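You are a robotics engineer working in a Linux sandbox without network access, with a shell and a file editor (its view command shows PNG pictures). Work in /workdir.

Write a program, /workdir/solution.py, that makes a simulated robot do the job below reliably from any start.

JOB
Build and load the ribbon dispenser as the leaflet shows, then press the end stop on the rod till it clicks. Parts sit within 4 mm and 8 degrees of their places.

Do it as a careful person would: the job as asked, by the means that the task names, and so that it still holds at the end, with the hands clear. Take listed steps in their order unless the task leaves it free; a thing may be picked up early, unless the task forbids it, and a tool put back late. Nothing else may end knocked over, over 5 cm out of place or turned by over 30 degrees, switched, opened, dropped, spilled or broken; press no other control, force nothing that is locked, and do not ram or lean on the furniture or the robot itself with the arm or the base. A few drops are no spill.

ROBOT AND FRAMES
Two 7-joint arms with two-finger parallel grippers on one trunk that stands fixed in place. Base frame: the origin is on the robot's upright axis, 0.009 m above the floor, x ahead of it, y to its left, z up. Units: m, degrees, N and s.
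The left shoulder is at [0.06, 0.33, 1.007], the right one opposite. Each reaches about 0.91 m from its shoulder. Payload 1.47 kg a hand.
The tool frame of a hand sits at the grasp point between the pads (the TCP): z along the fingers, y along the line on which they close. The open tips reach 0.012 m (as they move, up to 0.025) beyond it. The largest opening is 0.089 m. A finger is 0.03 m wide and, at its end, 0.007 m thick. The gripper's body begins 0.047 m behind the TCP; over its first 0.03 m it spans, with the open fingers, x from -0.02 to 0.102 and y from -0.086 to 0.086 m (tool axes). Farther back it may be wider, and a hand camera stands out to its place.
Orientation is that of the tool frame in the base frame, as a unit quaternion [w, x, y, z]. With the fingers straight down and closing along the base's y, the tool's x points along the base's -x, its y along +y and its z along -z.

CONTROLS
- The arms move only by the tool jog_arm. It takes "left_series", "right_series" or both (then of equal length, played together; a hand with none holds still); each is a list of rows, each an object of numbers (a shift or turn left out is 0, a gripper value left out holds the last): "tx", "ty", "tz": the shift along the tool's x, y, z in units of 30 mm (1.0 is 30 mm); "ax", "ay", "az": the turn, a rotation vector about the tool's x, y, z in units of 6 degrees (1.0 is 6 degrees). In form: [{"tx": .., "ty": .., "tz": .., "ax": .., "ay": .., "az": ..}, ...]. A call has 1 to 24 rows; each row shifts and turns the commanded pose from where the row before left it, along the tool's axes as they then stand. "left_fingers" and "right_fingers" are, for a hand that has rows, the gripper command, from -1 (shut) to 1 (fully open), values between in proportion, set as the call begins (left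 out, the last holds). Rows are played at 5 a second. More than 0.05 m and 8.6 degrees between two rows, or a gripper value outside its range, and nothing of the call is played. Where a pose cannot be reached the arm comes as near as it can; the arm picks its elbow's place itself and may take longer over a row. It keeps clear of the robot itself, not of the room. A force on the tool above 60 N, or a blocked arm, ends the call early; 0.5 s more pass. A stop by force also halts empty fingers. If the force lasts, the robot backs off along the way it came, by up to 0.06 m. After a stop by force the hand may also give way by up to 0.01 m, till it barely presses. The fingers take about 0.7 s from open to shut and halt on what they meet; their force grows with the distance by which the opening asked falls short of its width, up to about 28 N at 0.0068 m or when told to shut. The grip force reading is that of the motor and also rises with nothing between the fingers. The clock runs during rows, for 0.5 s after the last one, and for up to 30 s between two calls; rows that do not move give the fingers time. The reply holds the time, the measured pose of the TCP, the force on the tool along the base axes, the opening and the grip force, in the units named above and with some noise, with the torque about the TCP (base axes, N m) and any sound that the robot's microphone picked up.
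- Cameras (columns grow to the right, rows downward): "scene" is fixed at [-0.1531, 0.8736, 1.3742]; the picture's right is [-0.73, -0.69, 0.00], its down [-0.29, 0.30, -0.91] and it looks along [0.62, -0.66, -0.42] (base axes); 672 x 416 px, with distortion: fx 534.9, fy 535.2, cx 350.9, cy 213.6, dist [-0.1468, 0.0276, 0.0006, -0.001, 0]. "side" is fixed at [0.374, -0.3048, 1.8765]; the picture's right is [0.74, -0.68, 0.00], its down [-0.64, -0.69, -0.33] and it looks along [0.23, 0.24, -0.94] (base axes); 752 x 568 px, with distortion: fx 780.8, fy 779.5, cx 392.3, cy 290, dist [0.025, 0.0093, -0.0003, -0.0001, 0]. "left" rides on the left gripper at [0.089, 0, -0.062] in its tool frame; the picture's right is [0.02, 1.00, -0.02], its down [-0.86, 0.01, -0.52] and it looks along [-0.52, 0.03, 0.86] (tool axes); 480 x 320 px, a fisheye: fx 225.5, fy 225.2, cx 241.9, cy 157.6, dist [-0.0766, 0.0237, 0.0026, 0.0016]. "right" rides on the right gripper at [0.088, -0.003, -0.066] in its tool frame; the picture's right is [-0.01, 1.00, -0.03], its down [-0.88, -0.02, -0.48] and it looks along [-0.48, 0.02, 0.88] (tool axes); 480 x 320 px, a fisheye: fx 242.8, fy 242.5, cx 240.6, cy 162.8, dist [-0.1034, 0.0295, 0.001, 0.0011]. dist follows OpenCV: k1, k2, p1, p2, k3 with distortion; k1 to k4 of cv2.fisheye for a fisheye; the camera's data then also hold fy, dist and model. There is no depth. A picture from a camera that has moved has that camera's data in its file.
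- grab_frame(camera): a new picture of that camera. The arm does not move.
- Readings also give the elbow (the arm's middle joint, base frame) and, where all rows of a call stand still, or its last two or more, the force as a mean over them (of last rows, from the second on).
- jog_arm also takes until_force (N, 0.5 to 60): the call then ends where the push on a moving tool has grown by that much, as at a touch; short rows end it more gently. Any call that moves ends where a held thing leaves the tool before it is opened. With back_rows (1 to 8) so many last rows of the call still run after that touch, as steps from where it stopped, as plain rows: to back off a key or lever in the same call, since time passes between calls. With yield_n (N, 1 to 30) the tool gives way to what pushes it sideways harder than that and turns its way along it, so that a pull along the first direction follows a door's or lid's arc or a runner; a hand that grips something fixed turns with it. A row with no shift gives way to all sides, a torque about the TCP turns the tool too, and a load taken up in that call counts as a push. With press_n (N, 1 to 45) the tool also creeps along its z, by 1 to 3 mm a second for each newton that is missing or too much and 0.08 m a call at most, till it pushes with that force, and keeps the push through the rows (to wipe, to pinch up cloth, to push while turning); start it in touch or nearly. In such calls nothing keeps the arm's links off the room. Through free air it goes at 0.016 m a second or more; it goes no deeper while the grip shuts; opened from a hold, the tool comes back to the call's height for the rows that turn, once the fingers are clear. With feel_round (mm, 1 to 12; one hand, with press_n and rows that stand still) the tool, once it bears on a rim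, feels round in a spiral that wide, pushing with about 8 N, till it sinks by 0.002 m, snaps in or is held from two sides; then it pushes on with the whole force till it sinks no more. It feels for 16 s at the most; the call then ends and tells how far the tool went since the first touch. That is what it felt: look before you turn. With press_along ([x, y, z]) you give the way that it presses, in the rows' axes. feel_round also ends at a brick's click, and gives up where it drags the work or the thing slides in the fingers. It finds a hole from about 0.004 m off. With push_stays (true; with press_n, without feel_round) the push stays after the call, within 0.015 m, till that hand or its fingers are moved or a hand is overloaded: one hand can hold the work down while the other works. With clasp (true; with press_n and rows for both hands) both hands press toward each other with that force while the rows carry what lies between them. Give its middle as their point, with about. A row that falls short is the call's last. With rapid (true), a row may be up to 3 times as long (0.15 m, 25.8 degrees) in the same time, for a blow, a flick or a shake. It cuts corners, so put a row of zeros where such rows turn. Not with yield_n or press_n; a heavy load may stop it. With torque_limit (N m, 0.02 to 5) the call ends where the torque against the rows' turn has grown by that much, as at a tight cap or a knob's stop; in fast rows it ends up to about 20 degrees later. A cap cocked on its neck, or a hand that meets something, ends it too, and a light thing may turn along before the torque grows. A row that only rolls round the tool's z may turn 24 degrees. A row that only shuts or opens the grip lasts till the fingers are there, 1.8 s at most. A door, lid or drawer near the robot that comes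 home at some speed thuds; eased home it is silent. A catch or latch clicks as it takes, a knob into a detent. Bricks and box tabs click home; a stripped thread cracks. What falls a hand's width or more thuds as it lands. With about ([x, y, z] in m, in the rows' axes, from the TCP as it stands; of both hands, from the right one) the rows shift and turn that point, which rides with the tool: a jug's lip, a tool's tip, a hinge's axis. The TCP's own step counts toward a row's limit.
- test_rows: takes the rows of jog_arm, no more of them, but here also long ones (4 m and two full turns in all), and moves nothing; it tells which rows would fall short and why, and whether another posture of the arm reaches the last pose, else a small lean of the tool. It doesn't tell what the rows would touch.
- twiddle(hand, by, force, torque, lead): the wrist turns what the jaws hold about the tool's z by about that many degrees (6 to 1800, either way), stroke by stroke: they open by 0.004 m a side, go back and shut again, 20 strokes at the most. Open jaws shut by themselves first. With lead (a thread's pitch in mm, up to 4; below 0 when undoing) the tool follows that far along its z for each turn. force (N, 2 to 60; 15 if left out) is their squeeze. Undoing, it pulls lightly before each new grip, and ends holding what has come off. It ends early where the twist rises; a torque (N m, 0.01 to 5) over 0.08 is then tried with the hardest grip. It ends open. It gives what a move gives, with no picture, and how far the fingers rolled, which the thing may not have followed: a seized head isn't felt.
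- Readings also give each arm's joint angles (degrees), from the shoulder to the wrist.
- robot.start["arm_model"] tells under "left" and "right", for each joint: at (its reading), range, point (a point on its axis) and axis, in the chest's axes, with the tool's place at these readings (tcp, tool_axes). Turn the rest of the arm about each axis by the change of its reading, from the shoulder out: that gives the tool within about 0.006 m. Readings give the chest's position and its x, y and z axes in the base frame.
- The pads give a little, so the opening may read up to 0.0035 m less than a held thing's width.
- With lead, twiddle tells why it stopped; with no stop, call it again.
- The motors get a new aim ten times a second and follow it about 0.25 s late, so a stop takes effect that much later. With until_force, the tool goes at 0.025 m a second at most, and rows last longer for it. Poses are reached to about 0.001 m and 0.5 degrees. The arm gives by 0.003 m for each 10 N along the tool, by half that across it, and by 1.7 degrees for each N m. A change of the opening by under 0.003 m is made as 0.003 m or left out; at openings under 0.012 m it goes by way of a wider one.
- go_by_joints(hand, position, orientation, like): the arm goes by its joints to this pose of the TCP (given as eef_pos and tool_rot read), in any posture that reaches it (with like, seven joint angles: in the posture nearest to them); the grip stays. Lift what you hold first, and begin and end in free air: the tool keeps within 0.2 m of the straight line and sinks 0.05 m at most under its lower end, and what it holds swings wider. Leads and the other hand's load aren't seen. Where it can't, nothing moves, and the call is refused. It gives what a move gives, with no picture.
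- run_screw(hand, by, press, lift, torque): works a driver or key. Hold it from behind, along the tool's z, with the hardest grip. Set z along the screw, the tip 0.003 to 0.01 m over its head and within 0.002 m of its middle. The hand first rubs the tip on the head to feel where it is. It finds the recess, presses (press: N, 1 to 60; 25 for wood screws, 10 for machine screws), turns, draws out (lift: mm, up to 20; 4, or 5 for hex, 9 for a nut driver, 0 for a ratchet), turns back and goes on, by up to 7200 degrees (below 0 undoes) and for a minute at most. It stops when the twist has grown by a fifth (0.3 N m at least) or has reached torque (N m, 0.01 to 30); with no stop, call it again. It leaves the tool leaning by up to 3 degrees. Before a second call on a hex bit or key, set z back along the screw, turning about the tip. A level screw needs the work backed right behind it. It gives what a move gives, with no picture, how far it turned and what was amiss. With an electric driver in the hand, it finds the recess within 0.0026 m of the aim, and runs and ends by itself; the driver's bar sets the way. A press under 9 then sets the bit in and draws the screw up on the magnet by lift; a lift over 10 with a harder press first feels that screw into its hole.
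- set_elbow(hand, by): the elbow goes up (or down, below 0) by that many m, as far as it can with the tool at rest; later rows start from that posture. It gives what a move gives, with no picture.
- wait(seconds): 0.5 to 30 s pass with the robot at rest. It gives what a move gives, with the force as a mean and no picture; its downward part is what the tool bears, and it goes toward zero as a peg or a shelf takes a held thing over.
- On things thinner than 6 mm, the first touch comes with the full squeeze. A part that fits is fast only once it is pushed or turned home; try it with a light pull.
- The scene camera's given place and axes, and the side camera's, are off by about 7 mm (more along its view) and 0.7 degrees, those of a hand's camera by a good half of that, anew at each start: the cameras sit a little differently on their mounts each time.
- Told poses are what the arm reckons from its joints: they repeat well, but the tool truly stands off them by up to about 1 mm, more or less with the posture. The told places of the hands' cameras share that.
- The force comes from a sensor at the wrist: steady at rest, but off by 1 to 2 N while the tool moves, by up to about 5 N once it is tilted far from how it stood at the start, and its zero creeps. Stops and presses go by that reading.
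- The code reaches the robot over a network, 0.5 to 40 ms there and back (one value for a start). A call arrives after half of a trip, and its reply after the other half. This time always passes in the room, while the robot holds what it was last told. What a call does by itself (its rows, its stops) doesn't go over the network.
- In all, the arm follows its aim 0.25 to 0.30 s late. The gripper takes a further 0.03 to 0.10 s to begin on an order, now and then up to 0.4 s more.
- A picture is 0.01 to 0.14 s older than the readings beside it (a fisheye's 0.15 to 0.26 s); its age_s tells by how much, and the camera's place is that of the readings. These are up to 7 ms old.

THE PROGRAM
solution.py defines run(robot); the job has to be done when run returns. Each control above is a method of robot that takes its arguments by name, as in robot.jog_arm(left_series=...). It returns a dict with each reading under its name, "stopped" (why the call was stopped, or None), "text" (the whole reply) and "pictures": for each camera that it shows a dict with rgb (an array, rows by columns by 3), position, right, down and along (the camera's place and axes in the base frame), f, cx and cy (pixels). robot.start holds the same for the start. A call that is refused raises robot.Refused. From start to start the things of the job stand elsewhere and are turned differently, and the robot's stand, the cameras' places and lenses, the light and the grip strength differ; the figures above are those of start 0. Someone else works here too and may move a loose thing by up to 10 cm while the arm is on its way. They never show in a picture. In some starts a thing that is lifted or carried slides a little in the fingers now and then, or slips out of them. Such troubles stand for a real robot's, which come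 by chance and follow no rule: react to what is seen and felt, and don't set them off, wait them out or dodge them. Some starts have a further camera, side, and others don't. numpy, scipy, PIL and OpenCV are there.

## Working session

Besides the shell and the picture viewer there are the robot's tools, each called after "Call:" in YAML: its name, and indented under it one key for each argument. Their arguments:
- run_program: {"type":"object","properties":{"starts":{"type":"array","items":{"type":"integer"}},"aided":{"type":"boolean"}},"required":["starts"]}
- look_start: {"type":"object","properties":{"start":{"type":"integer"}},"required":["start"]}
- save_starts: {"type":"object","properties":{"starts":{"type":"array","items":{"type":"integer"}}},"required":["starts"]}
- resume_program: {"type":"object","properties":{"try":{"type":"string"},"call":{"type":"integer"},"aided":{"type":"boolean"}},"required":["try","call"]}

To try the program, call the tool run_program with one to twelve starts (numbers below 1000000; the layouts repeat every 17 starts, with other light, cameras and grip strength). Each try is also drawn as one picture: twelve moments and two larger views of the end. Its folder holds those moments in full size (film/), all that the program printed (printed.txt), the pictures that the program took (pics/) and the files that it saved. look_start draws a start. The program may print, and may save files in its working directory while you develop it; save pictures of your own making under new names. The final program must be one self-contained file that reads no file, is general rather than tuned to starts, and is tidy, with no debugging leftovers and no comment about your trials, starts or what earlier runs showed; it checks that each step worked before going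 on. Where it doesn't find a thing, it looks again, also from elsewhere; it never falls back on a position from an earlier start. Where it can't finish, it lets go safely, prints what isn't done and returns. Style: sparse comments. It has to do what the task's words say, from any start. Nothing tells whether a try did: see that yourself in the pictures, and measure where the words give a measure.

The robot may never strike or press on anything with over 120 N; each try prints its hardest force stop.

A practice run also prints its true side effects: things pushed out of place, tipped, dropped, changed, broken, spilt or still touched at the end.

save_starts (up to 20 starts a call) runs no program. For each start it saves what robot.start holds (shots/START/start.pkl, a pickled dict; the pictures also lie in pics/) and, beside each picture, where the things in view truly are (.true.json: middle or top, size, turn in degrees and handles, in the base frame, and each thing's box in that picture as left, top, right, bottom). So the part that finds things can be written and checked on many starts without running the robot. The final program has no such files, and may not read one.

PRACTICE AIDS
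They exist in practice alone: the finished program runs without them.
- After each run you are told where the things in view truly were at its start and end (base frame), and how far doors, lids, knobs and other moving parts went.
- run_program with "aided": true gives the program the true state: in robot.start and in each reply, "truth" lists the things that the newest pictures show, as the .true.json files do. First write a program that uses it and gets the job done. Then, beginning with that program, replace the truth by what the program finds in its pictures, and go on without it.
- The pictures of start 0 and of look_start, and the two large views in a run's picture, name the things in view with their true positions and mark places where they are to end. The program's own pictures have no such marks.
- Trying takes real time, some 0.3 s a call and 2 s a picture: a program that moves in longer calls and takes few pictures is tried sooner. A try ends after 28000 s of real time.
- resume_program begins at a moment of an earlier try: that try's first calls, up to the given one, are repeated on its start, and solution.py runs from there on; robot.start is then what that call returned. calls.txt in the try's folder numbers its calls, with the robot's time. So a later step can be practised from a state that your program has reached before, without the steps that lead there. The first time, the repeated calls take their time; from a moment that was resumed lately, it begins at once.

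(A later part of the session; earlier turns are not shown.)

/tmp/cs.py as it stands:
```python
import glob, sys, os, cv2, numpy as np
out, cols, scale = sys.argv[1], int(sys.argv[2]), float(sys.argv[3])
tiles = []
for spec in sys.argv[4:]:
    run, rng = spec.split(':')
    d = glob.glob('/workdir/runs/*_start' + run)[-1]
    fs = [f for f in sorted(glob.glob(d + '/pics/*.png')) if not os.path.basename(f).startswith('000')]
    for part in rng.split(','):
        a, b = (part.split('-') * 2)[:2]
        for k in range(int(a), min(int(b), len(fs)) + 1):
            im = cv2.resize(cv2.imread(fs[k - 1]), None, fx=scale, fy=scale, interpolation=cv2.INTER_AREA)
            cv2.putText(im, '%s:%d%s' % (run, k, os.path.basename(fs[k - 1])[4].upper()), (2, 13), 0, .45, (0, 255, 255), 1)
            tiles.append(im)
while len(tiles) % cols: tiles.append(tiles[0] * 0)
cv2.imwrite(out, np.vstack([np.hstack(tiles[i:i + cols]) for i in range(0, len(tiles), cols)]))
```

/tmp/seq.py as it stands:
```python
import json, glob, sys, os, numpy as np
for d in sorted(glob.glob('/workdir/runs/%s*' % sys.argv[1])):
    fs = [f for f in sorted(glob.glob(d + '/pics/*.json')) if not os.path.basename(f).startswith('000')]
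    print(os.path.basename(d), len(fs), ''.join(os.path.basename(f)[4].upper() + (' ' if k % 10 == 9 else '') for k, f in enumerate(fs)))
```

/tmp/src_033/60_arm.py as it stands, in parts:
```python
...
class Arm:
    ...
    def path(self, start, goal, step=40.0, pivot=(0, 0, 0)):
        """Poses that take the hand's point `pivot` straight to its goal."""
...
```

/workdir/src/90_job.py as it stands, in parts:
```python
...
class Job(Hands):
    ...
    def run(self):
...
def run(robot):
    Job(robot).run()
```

Call:
run_program:
  starts: [114,115,116,117,118,119,120,121,122,123,124,125]

```text
start 114: the program ran to its end; ended at 1062 s after 696 calls; force stops 0; side effects: none; picture: runs/034_start114/film.png
truly, at the start (base frame, m): dispenser base middle [0.665, -0.235, 0.739], turned -167.0 degrees; red ribbon reel middle [0.686, 0.161, 0.741], turned -112.0 degrees; orange ribbon reel middle [0.782, 0.126, 0.742], turned 147.0 degrees; blue ribbon reel middle [0.65, 0.065, 0.741], turned -98.0 degrees; green ribbon reel middle [0.765, 0.077, 0.742], turned 160.0 degrees; yellow ribbon reel middle [0.747, 0.029, 0.741], turned 62.0 degrees; purple ribbon reel middle [0.668, 0.113, 0.743], turned -175.0 degrees; divider middle [0.637, -0.4, 0.736], turned 124.0 degrees; divider middle [0.667, -0.468, 0.736], turned 104.0 degrees; divider middle [0.676, -0.516, 0.736], turned 111.0 degrees; divider middle [0.678, -0.552, 0.736], turned 94.0 degrees; divider middle [0.699, -0.578, 0.736], turned 107.0 degrees; dispenser rod middle [0.602, -0.518, 0.731], turned 5.0 degrees; end stop middle [0.533, -0.471, 0.728], turned -162.0 degrees; powdered card middle [0.569, 0.758, 0.752], turned -11.0 degrees; note card middle [0.456, 0.778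, 0.752], turned -2.0 degrees
truly, at the end (base frame, m): dispenser base middle [0.582, -0.231, 0.739], turned -90.0 degrees; red ribbon reel middle [0.582, -0.155, 0.748], turned 0.0 degrees; orange ribbon reel middle [0.582, -0.184, 0.748], turned 0.0 degrees; blue ribbon reel middle [0.582, -0.216, 0.748], turned -180.0 degrees; green ribbon reel middle [0.582, -0.246, 0.748], turned 0.0 degrees; yellow ribbon reel middle [0.582, -0.276, 0.748], turned -180.0 degrees; purple ribbon reel middle [0.582, -0.306, 0.748], turned -180.0 degrees; divider middle [0.582, -0.291, 0.743], turned 90.0 degrees; divider middle [0.582, -0.261, 0.743], turned 90.0 degrees; divider middle [0.582, -0.231, 0.743], turned 90.0 degrees; divider middle [0.582, -0.201, 0.743], turned 90.0 degrees; divider middle [0.582, -0.171, 0.743], turned 90.0 degrees; dispenser rod middle [0.581, -0.237, 0.749], turned -180.0 degrees; end stop middle [0.581, -0.122, 0.749], turned 0.0 degrees; divider tray middle [0.616, -0.513, 0.721], turned -72.0 degrees

start 115: the program ran to its end; ended at 973 s after 668 calls; force stops 0; side effects: none; picture: runs/034_start115/film.png
truly, at the start (base frame, m): dispenser base middle [0.7, -0.102, 0.747], turned -116.0 degrees; green ribbon reel middle [0.661, 0.107, 0.752], turned 129.0 degrees; orange ribbon reel middle [0.767, 0.106, 0.75], turned -104.0 degrees; purple ribbon reel middle [0.662, 0.213, 0.75], turned -82.0 degrees; yellow ribbon reel middle [0.768, 0.211, 0.75], turned 109.0 degrees; red ribbon reel middle [0.661, 0.16, 0.752], turned -157.0 degrees; blue ribbon reel middle [0.767, 0.159, 0.751], turned -179.0 degrees; divider middle [0.679, -0.302, 0.745], turned 70.0 degrees; divider middle [0.672, -0.345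, 0.745], turned 60.0 degrees; divider middle [0.681, -0.376, 0.745], turned 79.0 degrees; divider middle [0.672, -0.42, 0.745], turned 79.0 degrees; divider middle [0.673, -0.452, 0.745], turned 78.0 degrees; dispenser rod middle [0.606, -0.361, 0.74], turned -175.0 degrees; end stop middle [0.567, -0.284, 0.737], turned 168.0 degrees; reel tray middle [0.714, 0.159, 0.73], turned -91.0 degrees; divider tray middle [0.62, -0.364, 0.729], turned -101.0 degrees
truly, at the end (base frame, m): dispenser base middle [0.644, -0.101, 0.747], turned -90.0 degrees; green ribbon reel middle [0.644, -0.023, 0.757], turned 0.0 degrees; orange ribbon reel middle [0.644, -0.054, 0.757], turned 180.0 degrees; purple ribbon reel middle [0.644, -0.085, 0.758], turned 0.0 degrees; yellow ribbon reel middle [0.644, -0.114, 0.758], turned 0.0 degrees; red ribbon reel middle [0.644, -0.147, 0.757], turned 0.0 degrees; blue ribbon reel middle [0.643, -0.177, 0.757], turned 0.0 degrees; divider middle [0.644, -0.162, 0.752], turned 90.0 degrees; divider middle [0.644, -0.131, 0.752], turned 90.0 degrees; divider middle [0.644, -0.1, 0.752], turned 90.0 degrees; divider middle [0.644, -0.069, 0.752], turned 90.0 degrees; divider middle [0.643, -0.039, 0.752], turned 90.0 degrees; dispenser rod middle [0.643, -0.107, 0.758], turned 180.0 degrees; end stop middle [0.643, 0.012, 0.758], turned 180.0 degrees; divider tray middle [0.621, -0.364, 0.729], turned -102.0 degrees

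start 116: the program ran to its end; ended at 970 s after 659 calls; force stops 0; side effects: none; picture: runs/034_start116/film.png
truly, at the start (base frame, m): dispenser base middle [0.687, -0.045, 0.75], turned -91.0 degrees; blue ribbon reel middle [0.672, 0.118, 0.754], turned 179.0 degrees; orange ribbon reel middle [0.682, 0.224, 0.753], turned -76.0 degrees; yellow ribbon reel middle [0.788, 0.213, 0.754], turned -84.0 degrees; purple ribbon reel middle [0.783, 0.161, 0.754], turned 179.0 degrees; red ribbon reel middle [0.778, 0.108, 0.753], turned -117.0 degrees; green ribbon reel middle [0.677, 0.171, 0.754], turned 179.0 degrees; divider middle [0.67, -0.247, 0.748], turned 91.0 degrees; divider middle [0.649, -0.28, 0.748], turned 105.0 degrees; divider middle [0.671, -0.319, 0.748], turned 77.0 degrees; divider middle [0.669, -0.395, 0.748], turned 88.0 degrees; divider middle [0.674, -0.424, 0.748], turned 91.0 degrees; dispenser rod middle [0.595, -0.338, 0.743], turned -11.0 degrees; end stop middle [0.54, -0.272, 0.74], turned -179.0 degrees; powdered card middle [0.567, 0.81, 0.762], turned -16.0 degrees; note card middle [0.455, 0.838, 0.762], turned -7.0 degrees
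truly, at the end (base frame, m): dispenser base middle [0.623, -0.077, 0.75], turned -91.0 degrees; blue ribbon reel middle [0.624, 0.0, 0.76], turned -1.0 degrees; orange ribbon reel middle [0.624, -0.031, 0.76], turned -1.0 degrees; yellow ribbon reel middle [0.623, -0.061, 0.76], turned 179.0 degrees; purple ribbon reel middle [0.623, -0.094, 0.76], turned 179.0 degrees; red ribbon reel middle [0.622, -0.124, 0.76], turned 179.0 degrees; green ribbon reel middle [0.622, -0.155, 0.761], turned -1.0 degrees; divider middle [0.623, -0.139, 0.755], turned 89.0 degrees; divider middle [0.623, -0.108, 0.755], turned 89.0 degrees; divider middle [0.623, -0.077, 0.755], turned 89.0 degrees; divider middle [0.624, -0.046, 0.755], turned 89.0 degrees; divider middle [0.624, -0.015, 0.755], turned 89.0 degrees; dispenser rod middle [0.622, -0.083, 0.761], turned 179.0 degrees; end stop middle [0.624, 0.035, 0.761], turned 179.0 degrees; divider tray middle [0.611, -0.34, 0.732], turned -88.0 degrees; powdered card middle [0.567, 0.81, 0.762], turned -16.0 degrees

start 117: the program ran to its end; ended at 1124 s after 734 calls; force stops 0; side effects: none; picture: runs/034_start117/film.png
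truly, at the start (base frame, m): dispenser base middle [0.735, -0.127, 0.757], turned -139.0 degrees; red ribbon reel middle [0.659, 0.046, 0.76], turned -96.0 degrees; orange ribbon reel middle [0.774, 0.146, 0.761], turned 48.0 degrees; yellow ribbon reel middle [0.667, 0.153, 0.76], turned -89.0 degrees; green ribbon reel middle [0.767, 0.038, 0.761], turned -8.0 degrees; purple ribbon reel middle [0.663, 0.1, 0.761], turned -7.0 degrees; blue ribbon reel middle [0.77, 0.092, 0.761], turned 57.0 degrees; divider middle [0.709, -0.392, 0.755], turned 57.0 degrees; divider middle [0.695, -0.457, 0.755], turned 71.0 degrees; divider middle [0.689, -0.486, 0.755], turned 67.0 degrees; divider middle [0.653, -0.557, 0.755], turned 59.0 degrees; divider middle [0.64, -0.599, 0.755], turned 63.0 degrees; dispenser rod middle [0.607, -0.473, 0.749], turned -79.0 degrees; end stop middle [0.578, -0.391, 0.746], turned 160.0 degrees; divider tray middle [0.62, -0.478, 0.739], turned -109.0 degrees; note card middle [0.474, 0.793, 0.769], turned -6.0 degrees
truly, at the end (base frame, m): dispenser base middle [0.621, -0.149, 0.757], turned -90.0 degrees; red ribbon reel middle [0.621, -0.071, 0.767], turned 0.0 degrees; orange ribbon reel middle [0.621, -0.103, 0.767], turned 180.0 degrees; yellow ribbon reel middle [0.621, -0.137, 0.767], turned 180.0 degrees; green ribbon reel middle [0.62, -0.165, 0.768], turned 180.0 degrees; purple ribbon reel middle [0.62, -0.196, 0.768], turned 180.0 degrees; blue ribbon reel middle [0.62, -0.229, 0.768], turned 0.0 degrees; divider middle [0.621, -0.212, 0.762], turned 90.0 degrees; divider middle [0.621, -0.18, 0.762], turned 90.0 degrees; divider middle [0.621, -0.15, 0.762], turned 90.0 degrees; divider middle [0.621, -0.117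, 0.762], turned 90.0 degrees; divider middle [0.621, -0.087, 0.762], turned 90.0 degrees; dispenser rod middle [0.62, -0.156, 0.768], turned 0.0 degrees; end stop middle [0.62, -0.035, 0.768], turned -180.0 degrees; divider tray middle [0.62, -0.478, 0.739], turned -109.0 degrees; powdered card middle [0.586, 0.766, 0.769], turned -15.0 degrees

start 118: the program ran to its end; ended at 940 s after 652 calls; force stops 0; side effects: none; picture: runs/034_start118/film.png
truly, at the start (base frame, m): dispenser base middle [0.695, 0.057, 0.743], turned 179.0 degrees; blue ribbon reel middle [0.716, 0.239, 0.747], turned 9.0 degrees; orange ribbon reel middle [0.594, 0.327, 0.747], turned 11.0 degrees; purple ribbon reel middle [0.612, 0.216, 0.747], turned 37.0 degrees; yellow ribbon reel middle [0.699, 0.343, 0.747], turned -8.0 degrees; red ribbon reel middle [0.707, 0.291, 0.747], turned -5.0 degrees; green ribbon reel middle [0.603, 0.274, 0.746], turned 117.0 degrees; divider middle [0.809, -0.166, 0.741], turned 62.0 degrees; divider middle [0.773, -0.212, 0.741], turned 73.0 degrees; divider middle [0.77, -0.254, 0.741], turned 95.0 degrees; divider middle [0.765, -0.302, 0.741], turned 78.0 degrees; divider middle [0.739, -0.377, 0.741], turned 71.0 degrees; dispenser rod middle [0.701, -0.253, 0.735], turned -76.0 degrees; end stop middle [0.666, -0.174, 0.732], turned 166.0 degrees; reel tray middle [0.655, 0.283, 0.726], turned -81.0 degrees; divider tray middle [0.715, -0.257, 0.725], turned -105.0 degrees
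truly, at the end (base frame, m): dispenser base middle [0.62, 0.041, 0.743], turned -106.0 degrees; blue ribbon reel middle [0.64, 0.115, 0.754], turned -16.0 degrees; orange ribbon reel middle [0.632, 0.087, 0.754], turned -16.0 degrees; purple ribbon reel middle [0.624, 0.057, 0.753], turned -16.0 degrees; yellow ribbon reel middle [0.615, 0.026, 0.754], turned -16.0 degrees; red ribbon reel middle [0.607, -0.003, 0.753], turned -16.0 degrees; green ribbon reel middle [0.599, -0.034, 0.754], turned 164.0 degrees; divider middle [0.612, 0.012, 0.747], turned 74.0 degrees; divider middle [0.604, -0.018, 0.747], turned 74.0 degrees; divider middle [0.62, 0.042, 0.747], turned 74.0 degrees; divider middle [0.628, 0.071, 0.747], turned 74.0 degrees; divider middle [0.637, 0.101, 0.747], turned 74.0 degrees; dispenser rod middle [0.617, 0.034, 0.754], turned -16.0 degrees; end stop middle [0.649, 0.148, 0.754], turned 164.0 degrees; reel tray middle [0.655, 0.283, 0.726], turned -81.0 degrees; divider tray middle [0.714, -0.259, 0.725], turned -105.0 degrees

start 119: the program ran to its end; ended at 1051 s after 673 calls; force stops 0; side effects: none; picture: runs/034_start119/film.png
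truly, at the start (base frame, m): dispenser base middle [0.705, 0.039, 0.738], turned -153.0 degrees; green ribbon reel middle [0.592, 0.262, 0.741], turned 32.0 degrees; orange ribbon reel middle [0.652, 0.359, 0.741], turned 26.0 degrees; purple ribbon reel middle [0.565, 0.305, 0.74], turned -72.0 degrees; red ribbon reel middle [0.679, 0.316, 0.742], turned 83.0 degrees; blue ribbon reel middle [0.706, 0.273, 0.742], turned 88.0 degrees; yellow ribbon reel middle [0.62, 0.219, 0.74], turned -41.0 degrees; divider middle [0.771, -0.166, 0.735], turned 80.0 degrees; divider middle [0.758, -0.223, 0.735], turned 87.0 degrees; divider middle [0.761, -0.267, 0.735], turned 95.0 degrees; divider middle [0.748, -0.292, 0.735], turned 80.0 degrees; divider middle [0.731, -0.352, 0.735], turned 79.0 degrees; dispenser rod middle [0.683, -0.237, 0.73], turned -56.0 degrees; end stop middle [0.644, -0.166, 0.727], turned -10.0 degrees; reel tray middle [0.636, 0.289, 0.721], turned -58.0 degrees
truly, at the end (base frame, m): dispenser base middle [0.622, 0.019, 0.738], turned -91.0 degrees; green ribbon reel middle [0.623, 0.093, 0.748], turned -1.0 degrees; orange ribbon reel middle [0.622, 0.062, 0.747], turned -1.0 degrees; purple ribbon reel middle [0.622, 0.033, 0.747], turned -1.0 degrees; red ribbon reel middle [0.622, 0.004, 0.747], turned 179.0 degrees; blue ribbon reel middle [0.621, -0.024, 0.747], turned -1.0 degrees; yellow ribbon reel middle [0.621, -0.053, 0.747], turned -1.0 degrees; divider middle [0.622, -0.04, 0.742], turned 89.0 degrees; divider middle [0.622, -0.01, 0.742], turned 90.0 degrees; divider middle [0.622, 0.019, 0.742], turned 90.0 degrees; divider middle [0.623, 0.049, 0.742], turned 90.0 degrees; divider middle [0.623, 0.079, 0.742], turned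 89.0 degrees; dispenser rod middle [0.621, 0.014, 0.748], turned 179.0 degrees; end stop middle [0.622, 0.128, 0.748], turned 179.0 degrees; reel tray middle [0.636, 0.289, 0.721], turned -58.0 degrees; divider tray middle [0.697, -0.24, 0.72], turned -100.0 degrees

start 120: the program ran to its end; ended at 1082 s after 728 calls; force stops 0; side effects: none; picture: runs/034_start120/film.png
truly, at the start (base frame, m): dispenser base middle [0.743, 0.033, 0.746], turned -39.0 degrees; yellow ribbon reel middle [0.64, 0.248, 0.75], turned 169.0 degrees; orange ribbon reel middle [0.761, 0.331, 0.749], turned -91.0 degrees; green ribbon reel middle [0.659, 0.35, 0.749], turned -168.0 degrees; purple ribbon reel middle [0.741, 0.229, 0.749], turned 170.0 degrees; red ribbon reel middle [0.751, 0.28, 0.75], turned 169.0 degrees; blue ribbon reel middle [0.649, 0.299, 0.75], turned 166.0 degrees; divider middle [0.734, -0.235, 0.744], turned 93.0 degrees; divider middle [0.746, -0.274, 0.744], turned 94.0 degrees; divider middle [0.74, -0.325, 0.744], turned 86.0 degrees; divider middle [0.764, -0.346, 0.744], turned 98.0 degrees; divider middle [0.771, -0.389, 0.744], turned 98.0 degrees; dispenser rod middle [0.684, -0.314, 0.739], turned -156.0 degrees; end stop middle [0.623, -0.256, 0.736], turned -172.0 degrees; reel tray middle [0.7, 0.289, 0.729], turned -101.0 degrees
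truly, at the end (base frame, m): dispenser base middle [0.64, -0.01, 0.746], turned -91.0 degrees; yellow ribbon reel middle [0.64, 0.064, 0.756], turned -1.0 degrees; orange ribbon reel middle [0.64, 0.034, 0.756], turned 179.0 degrees; green ribbon reel middle [0.64, 0.004, 0.756], turned -1.0 degrees; purple ribbon reel middle [0.639, -0.025, 0.756], turned -1.0 degrees; red ribbon reel middle [0.639, -0.054, 0.756], turned 179.0 degrees; blue ribbon reel middle [0.639, -0.085, 0.756], turned -1.0 degrees; divider middle [0.64, -0.071, 0.75], turned 90.0 degrees; divider middle [0.64, -0.04, 0.75], turned 89.0 degrees; divider middle [0.64, 0.02, 0.75], turned 90.0 degrees; divider middle [0.64, 0.05, 0.75], turned 90.0 degrees; divider middle [0.639, -0.01, 0.75], turned 90.0 degrees; dispenser rod middle [0.639, -0.016, 0.757], turned 179.0 degrees; end stop middle [0.64, 0.099, 0.757], turned 179.0 degrees; divider tray middle [0.699, -0.312, 0.729], turned -81.0 degrees; reel tray middle [0.7, 0.29, 0.729], turned -101.0 degrees

start 121: the program ran to its end; ended at 1035 s after 711 calls; force stops 0; side effects: none; picture: runs/034_start121/film.png
truly, at the start (base frame, m): dispenser base middle [0.744, 0.057, 0.744], turned -142.0 degrees; blue ribbon reel middle [0.741, 0.387, 0.748], turned -175.0 degrees; orange ribbon reel middle [0.632, 0.377, 0.748], turned -175.0 degrees; green ribbon reel middle [0.642, 0.268, 0.748], turned -170.0 degrees; yellow ribbon reel middle [0.746, 0.333, 0.747], turned -71.0 degrees; red ribbon reel middle [0.637, 0.323, 0.747], turned -77.0 degrees; purple ribbon reel middle [0.751, 0.278, 0.748], turned -175.0 degrees; divider middle [0.749, -0.077, 0.742], turned 88.0 degrees; divider middle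 [0.762, -0.164, 0.742], turned 89.0 degrees; divider middle [0.764, -0.191, 0.742], turned 91.0 degrees; divider middle [0.76, -0.214, 0.742], turned 96.0 degrees; divider middle [0.751, -0.267, 0.742], turned 91.0 degrees; dispenser rod middle [0.684, -0.192, 0.736], turned -163.0 degrees; end stop middle [0.628, -0.123, 0.733], turned -180.0 degrees; divider tray middle [0.699, -0.192, 0.725], turned -89.0 degrees; note card middle [0.336, 0.947, 0.755], turned 5.0 degrees
truly, at the end (base frame, m): dispenser base middle [0.617, 0.063, 0.744], turned -90.0 degrees; blue ribbon reel middle [0.617, 0.145, 0.754], turned 180.0 degrees; orange ribbon reel middle [0.617, 0.11, 0.755], turned 0.0 degrees; green ribbon reel middle [0.617, 0.079, 0.755], turned 0.0 degrees; yellow ribbon reel middle [0.617, 0.049, 0.754], turned 180.0 degrees; red ribbon reel middle [0.617, 0.015, 0.754], turned 0.0 degrees; purple ribbon reel middle [0.616, -0.017, 0.754], turned 180.0 degrees; divider middle [0.617, 0.0, 0.749], turned 90.0 degrees; divider middle [0.617, 0.032, 0.749], turned 90.0 degrees; divider middle [0.618, 0.127, 0.749], turned 90.0 degrees; divider middle [0.617, 0.096, 0.749], turned 90.0 degrees; divider middle [0.617, 0.064, 0.749], turned 90.0 degrees; dispenser rod middle [0.616, 0.057, 0.755], turned 180.0 degrees; end stop middle [0.617, 0.179, 0.755], turned 180.0 degrees; reel tray middle [0.692, 0.328, 0.726], turned -85.0 degrees; divider tray middle [0.699, -0.192, 0.725], turned -89.0 degrees

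start 122: the program ran to its end; ended at 1027 s after 704 calls; force stops 0; side effects: none; picture: runs/034_start122/film.png
truly, at the start (base frame, m): dispenser base middle [0.661, 0.165, 0.749], turned -27.0 degrees; red ribbon reel middle [0.694, 0.415, 0.752], turned 84.0 degrees; orange ribbon reel middle [0.704, 0.313, 0.753], turned -175.0 degrees; green ribbon reel middle [0.699, 0.364, 0.753], turned 118.0 degrees; purple ribbon reel middle [0.597, 0.353, 0.754], turned -88.0 degrees; blue ribbon reel middle [0.592, 0.404, 0.753], turned -77.0 degrees; yellow ribbon reel middle [0.602, 0.302, 0.753], turned -175.0 degrees; divider middle [0.733, -0.127, 0.747], turned 85.0 degrees; divider middle [0.732, -0.173, 0.747], turned 85.0 degrees; divider middle [0.728, -0.215, 0.747], turned 83.0 degrees; divider middle [0.716, -0.248, 0.747], turned 75.0 degrees; divider middle [0.713, -0.298, 0.747], turned 97.0 degrees; dispenser rod middle [0.658, -0.224, 0.742], turned -16.0 degrees; end stop middle [0.611, -0.156, 0.739], turned 175.0 degrees; reel tray middle [0.648, 0.358, 0.733], turned -84.0 degrees
truly, at the end (base frame, m): dispenser base middle [0.625, 0.089, 0.749], turned -90.0 degrees; red ribbon reel middle [0.625, 0.166, 0.76], turned 180.0 degrees; orange ribbon reel middle [0.625, 0.133, 0.76], turned 0.0 degrees; green ribbon reel middle [0.625, 0.104, 0.76], turned 180.0 degrees; purple ribbon reel middle [0.625, 0.075, 0.759], turned 0.0 degrees; blue ribbon reel middle [0.625, 0.043, 0.76], turned 0.0 degrees; yellow ribbon reel middle [0.624, 0.015, 0.759], turned 0.0 degrees; divider middle [0.624, 0.029, 0.754], turned 90.0 degrees; divider middle [0.624, 0.059, 0.754], turned 90.0 degrees; divider middle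 [0.625, 0.089, 0.754], turned 90.0 degrees; divider middle [0.624, 0.119, 0.754], turned 90.0 degrees; divider middle [0.625, 0.149, 0.754], turned 90.0 degrees; dispenser rod middle [0.624, 0.083, 0.76], turned 0.0 degrees; end stop middle [0.624, 0.198, 0.76], turned 180.0 degrees; reel tray middle [0.648, 0.358, 0.733], turned -84.0 degrees; divider tray middle [0.672, -0.226, 0.732], turned -94.0 degrees

start 123: the program ran to its end; ended at 1132 s after 730 calls; force stops 0; side effects: none; picture: runs/034_start123/film.png
truly, at the start (base frame, m): dispenser base middle [0.724, -0.052, 0.738], turned 57.0 degrees; blue ribbon reel middle [0.763, 0.134, 0.742], turned -10.0 degrees; orange ribbon reel middle [0.658, 0.142, 0.741], turned 41.0 degrees; purple ribbon reel middle [0.771, 0.239, 0.742], turned 46.0 degrees; yellow ribbon reel middle [0.666, 0.247, 0.742], turned 52.0 degrees; red ribbon reel middle [0.767, 0.187, 0.741], turned 51.0 degrees; green ribbon reel middle [0.662, 0.195, 0.742], turned -8.0 degrees; divider middle [0.698, -0.297, 0.736], turned 89.0 degrees; divider middle [0.675, -0.372, 0.736], turned 97.0 degrees; divider middle [0.696, -0.399, 0.736], turned 88.0 degrees; divider middle [0.698, -0.427, 0.736], turned 73.0 degrees; divider middle [0.697, -0.505, 0.736], turned 101.0 degrees; dispenser rod middle [0.619, -0.396, 0.73], turned 16.0 degrees; end stop middle [0.569, -0.326, 0.727], turned 178.0 degrees; note card middle [0.492, 0.861, 0.75], turned -3.0 degrees; powdered card middle [0.605, 0.841, 0.75], turned -12.0 degrees
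truly, at the end (base frame, m): dispenser base middle [0.621, -0.07, 0.738], turned -89.0 degrees; blue ribbon reel middle [0.62, 0.009, 0.748], turned -179.0 degrees; orange ribbon reel middle [0.62, -0.023, 0.748], turned 1.0 degrees; purple ribbon reel middle [0.621, -0.054, 0.748], turned -179.0 degrees; yellow ribbon reel middle [0.621, -0.084, 0.748], turned 1.0 degrees; red ribbon reel middle [0.621, -0.115, 0.748], turned -179.0 degrees; green ribbon reel middle [0.621, -0.148, 0.748], turned 1.0 degrees; divider middle [0.622, -0.132, 0.742], turned 91.0 degrees; divider middle [0.621, -0.1, 0.742], turned 91.0 degrees; divider middle [0.621, -0.069, 0.742], turned 91.0 degrees; divider middle [0.621, -0.039, 0.742], turned 91.0 degrees; divider middle [0.621, -0.008, 0.742], turned 90.0 degrees; dispenser rod middle [0.62, -0.076, 0.748], turned -179.0 degrees; end stop middle [0.619, 0.043, 0.748], turned 1.0 degrees; divider tray middle [0.634, -0.397, 0.72], turned -92.0 degrees; reel tray middle [0.714, 0.191, 0.721], turned -94.0 degrees

start 124: the program ran to its end; ended at 1033 s after 712 calls; force stops 0; side effects: none; picture: runs/034_start124/film.png
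truly, at the start (base frame, m): dispenser base middle [0.683, 0.142, 0.755], turned -16.0 degrees; yellow ribbon reel middle [0.681, 0.347, 0.759], turned -106.0 degrees; orange ribbon reel middle [0.768, 0.266, 0.759], turned -111.0 degrees; green ribbon reel middle [0.783, 0.317, 0.758], turned 56.0 degrees; purple ribbon reel middle [0.666, 0.296, 0.758], turned 72.0 degrees; red ribbon reel middle [0.697, 0.398, 0.759], turned 22.0 degrees; blue ribbon reel middle [0.799, 0.368, 0.759], turned -133.0 degrees; divider middle [0.711, -0.192, 0.753], turned 67.0 degrees; divider middle [0.68, -0.252, 0.753], turned 64.0 degrees; divider middle [0.676, -0.274, 0.753], turned 67.0 degrees; divider middle [0.649, -0.328, 0.753], turned 76.0 degrees; divider middle [0.62, -0.372, 0.753], turned 79.0 degrees; dispenser rod middle [0.605, -0.244, 0.748], turned -82.0 degrees; end stop middle [0.582, -0.161, 0.745], turned 157.0 degrees; divider tray middle [0.618, -0.25, 0.737], turned -113.0 degrees
truly, at the end (base frame, m): dispenser base middle [0.643, 0.037, 0.755], turned -90.0 degrees; yellow ribbon reel middle [0.642, 0.117, 0.766], turned -180.0 degrees; orange ribbon reel middle [0.642, 0.084, 0.765], turned -180.0 degrees; green ribbon reel middle [0.643, 0.054, 0.766], turned -180.0 degrees; purple ribbon reel middle [0.643, 0.022, 0.765], turned -180.0 degrees; red ribbon reel middle [0.643, -0.009, 0.765], turned 0.0 degrees; blue ribbon reel middle [0.643, -0.04, 0.765], turned -180.0 degrees; divider middle [0.644, -0.025, 0.76], turned 90.0 degrees; divider middle [0.643, 0.069, 0.76], turned 90.0 degrees; divider middle [0.642, 0.099, 0.76], turned 90.0 degrees; divider middle [0.643, 0.007, 0.76], turned 90.0 degrees; divider middle [0.643, 0.038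, 0.76], turned 90.0 degrees; dispenser rod middle [0.643, 0.031, 0.766], turned 0.0 degrees; end stop middle [0.642, 0.151, 0.766], turned 1.0 degrees; divider tray middle [0.618, -0.25, 0.737], turned -113.0 degrees; reel tray middle [0.732, 0.332, 0.738], turned -107.0 degrees
truly, parts that move: pink kit box inner wall turns from 90 (shut) to 0 (open) degrees: -0 at the start, -0 to -0 on the way, -0 at the end

start 125: the program ran to its end; ended at 1273 s after 826 calls; force stops 0; side effects: none; picture: runs/034_start125/film.png
truly, at the start (base frame, m): dispenser base middle [0.729, 0.123, 0.741], turned 110.0 degrees; red ribbon reel middle [0.711, 0.452, 0.745], turned 92.0 degrees; orange ribbon reel middle [0.728, 0.309, 0.744], turned -124.0 degrees; yellow ribbon reel middle [0.759, 0.349, 0.745], turned 141.0 degrees; green ribbon reel middle [0.679, 0.412, 0.745], turned 146.0 degrees; purple ribbon reel middle [0.791, 0.389, 0.744], turned -143.0 degrees; blue ribbon reel middle [0.648, 0.372, 0.745], turned 85.0 degrees; divider middle [0.677, -0.128, 0.739], turned 97.0 degrees; divider middle [0.675, -0.151, 0.739], turned 89.0 degrees; divider middle [0.688, -0.227, 0.739], turned 93.0 degrees; divider middle [0.691, -0.255, 0.739], turned 97.0 degrees; divider middle [0.695, -0.316, 0.739], turned 84.0 degrees; dispenser rod middle [0.606, -0.226, 0.73], turned 94.0 degrees; end stop middle [0.555, -0.163, 0.731], turned -173.0 degrees; divider tray middle [0.627, -0.22, 0.724], turned -83.0 degrees; reel tray middle [0.719, 0.38, 0.725], turned -128.0 degrees
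truly, at the end (base frame, m): dispenser base middle [0.622, 0.025, 0.741], turned -90.0 degrees; red ribbon reel middle [0.622, 0.1, 0.751], turned -180.0 degrees; orange ribbon reel middle [0.622, 0.07, 0.752], turned -180.0 degrees; yellow ribbon reel middle [0.622, 0.039, 0.751], turned 0.0 degrees; green ribbon reel middle [0.622, 0.011, 0.751], turned 0.0 degrees; purple ribbon reel middle [0.622, -0.018, 0.751], turned -180.0 degrees; blue ribbon reel middle [0.622, -0.048, 0.751], turned 0.0 degrees; divider middle [0.622, 0.054, 0.746], turned 90.0 degrees; divider middle [0.622, 0.084, 0.746], turned 90.0 degrees; divider middle [0.622, -0.034, 0.746], turned 90.0 degrees; divider middle [0.621, -0.004, 0.746], turned 90.0 degrees; divider middle [0.622, 0.025, 0.746], turned 90.0 degrees; dispenser rod middle [0.621, 0.019, 0.752], turned -180.0 degrees; end stop middle [0.621, 0.133, 0.752], turned 0.0 degrees; reel tray middle [0.719, 0.38, 0.725], turned -128.0 degrees; divider tray middle [0.627, -0.221, 0.724], turned -84.0 degrees
```

```bash
cd /workdir; cat runs/034_*/printed.txt | wc -c; python /tmp/seq.py 034; python - <<'E'
import glob, os, subprocess
specs=[]
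for d in sorted(glob.glob('/workdir/runs/034_*')):
    n=len([f for f in glob.glob(d+'/pics/*.png') if not os.path.basename(f).startswith('000')]); specs.append('%s:%d'%(d[-3:],n))
subprocess.run(['python','/tmp/cs.py','v/end.png','4','1.0',*specs])
E
```

```text
0
034_start114 89 LLLLLRRRRR LLLLLRRRRR RRRRRLRRRL RRRLRRRLRR RLRRLRLLLR LLRLRRLRLL RRLRRRLRRL RRLLRRLRRR RLRLLLRLR
034_start115 89 LLLLLRRRRR LLLLLRRRRR RRRRRLRLRR RLRRRLRRRL RRRLRRLRLL RLRRLLRLLL RLLLRLLLRL LLRRLLRRLR RLRLLLRLR
034_start116 86 LLLLLRRRRR LLLLLRRRRR RRRRRLRRRL RRRLRRRLRR RLRRLRLLLR LLLRLLLRLL RLRRLRLLLR RLLRRLRRLR LLLRLR
034_start117 96 LLLLLRRRRR LLLLLRRRRR RRRRRLRRRL RRRLRRRLRR RLRRLRLLLR LLLLLLLRLL RLRRRLRRLR LLLRRLLRRL RRRRLRLLLR RRLRRR
034_start118 86 LLLLLRRRRR LLLLLRRRRR LLLLRLRRRL RRRLRRRLRR RLRRLRLLLR LLLRLLLRLL LRLLLRLLLR RLLRRLRRLR LLLRLR
034_start119 88 LLLLLRRRRR LLLLLRRRRR LLLLRLRRRL RRRLRRRLRR RLRRLRLLLR LLLRLLLRLL LRLLLRLLLR RRRRLLRRLR LRLLLRLR
034_start120 93 LLLLLRRRRR LLLLLRRRRR RLLRRLRLRR RLRRRLRRRL RRRLRRLRLL LRLLLRLLLR LLLRLLLRLL LRRRRRLLRR LRLRLLLLLL RLR
034_start121 94 LLLLLRRRRR LLLLLRRRRR LLLLRLRRRL RLRRRLRRRL RRRLRRLRLL LRLLLRLLLR LLLLRLLLRL LLRRRRRLLR RLRLRLLLLL LRLR
034_start122 93 LLLLLRRRRR LLLLLRRRRR LLLLRLRRRL RRRLRRRLRR RLRRLRLLLR LLLRLLLRLL LRLLLRLLLR RRRRLLRRLR LRLLLLLLRL RLL
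034_start123 99 LLLLLRRRRR LLLLLRRRRR LRRRRLRRRL RRRLRRRLRR RLRRLRLLLR LLLRLLLRLL RRRLRLLRRR LRLLLRLLRL LRRLRRRRLR LLLLLLRLR
034_start124 97 LLLLLRRRRR LLLLLRRRRR LLLLRLRLLL LRRLRLRRRL RRRRRLRRRL RRLRLLLRLL LRLLLLRLLL RLLLRLLLRL LRLLRRLRRL RLLLRLR
034_start125 108 LLLLLRRRRR LLLLLRRRRR LLLLRLRRRL RRRLRRRRRR RRRLRRRLRR LRLLLRLLLL LLLLLLRLLL LLLLRLLLRL LLRLLLRRLL RLLRRLRLLR LRLLLRLR
```

View /workdir/v/end.png

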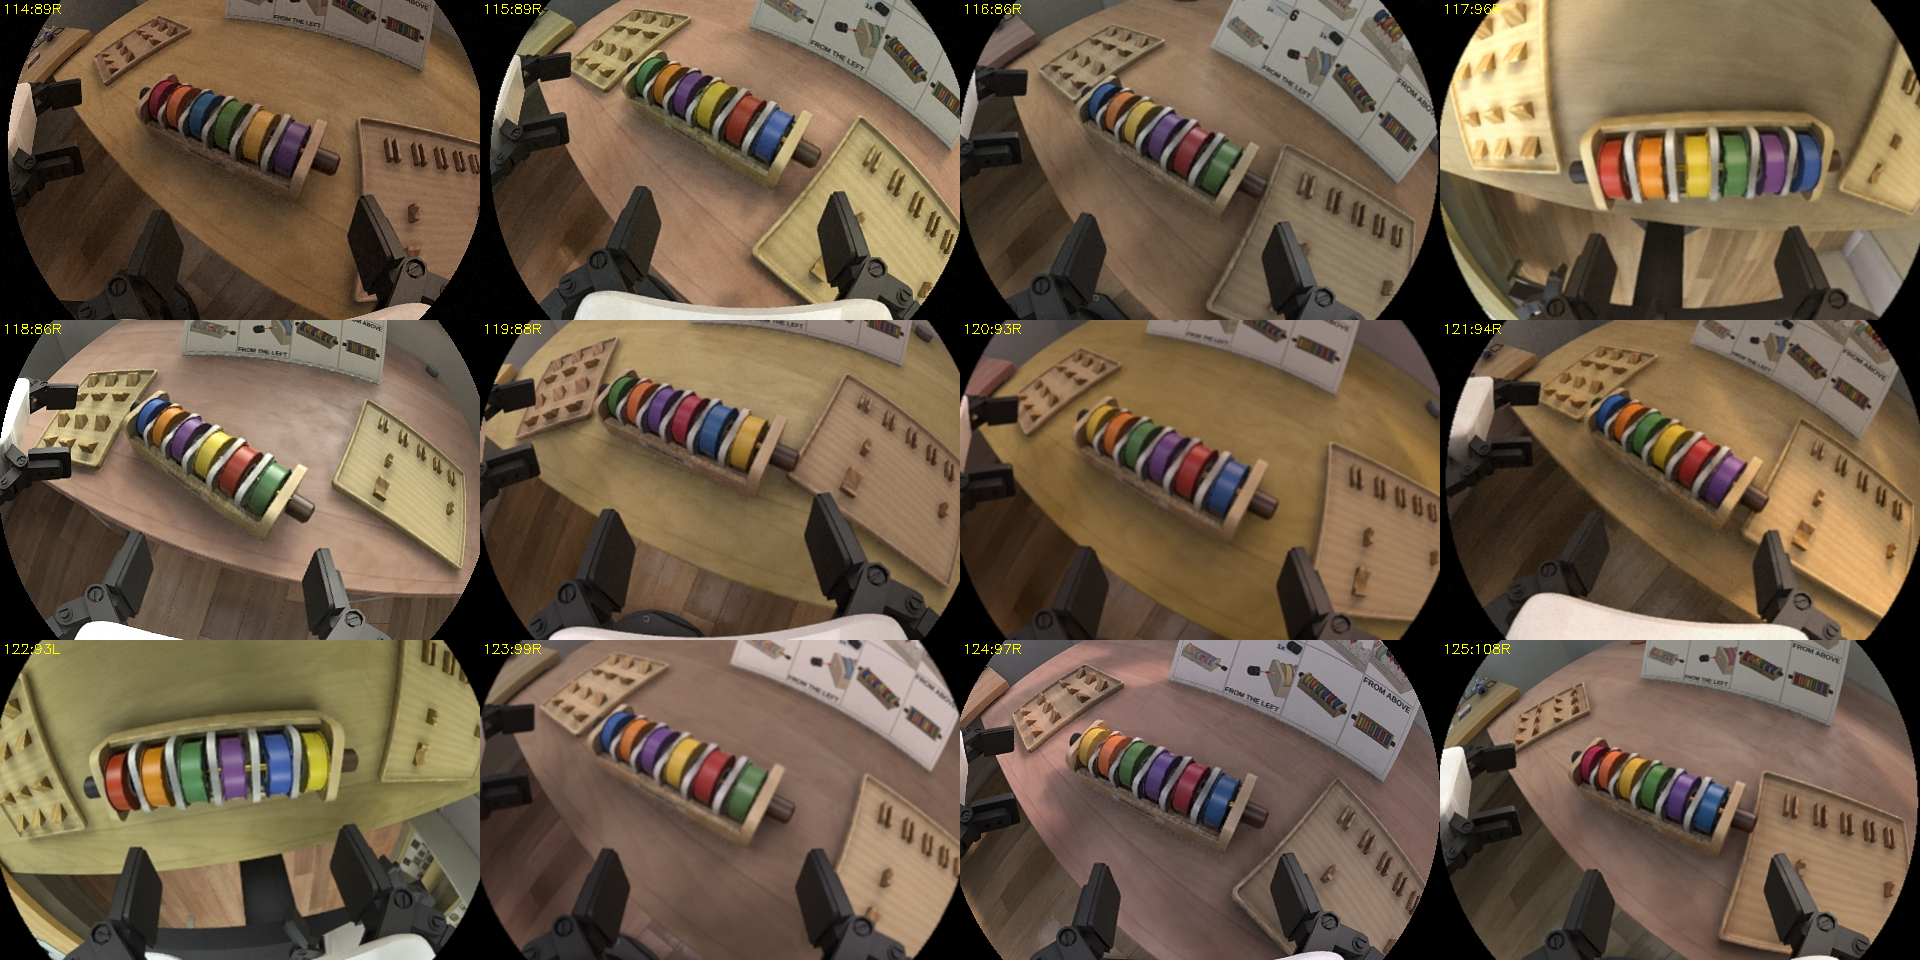

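```bash
cd /workdir; python /tmp/cs.py v/lf.png 4 1.0 $(for s in $(seq 114 125); do echo $s:15; done); python /tmp/cs.py v/c3.png 8 0.5 117:52-57 123:59-75 124:26-35,44-47 125:37-43,59-68,72-74
```

```text
(no output)
```

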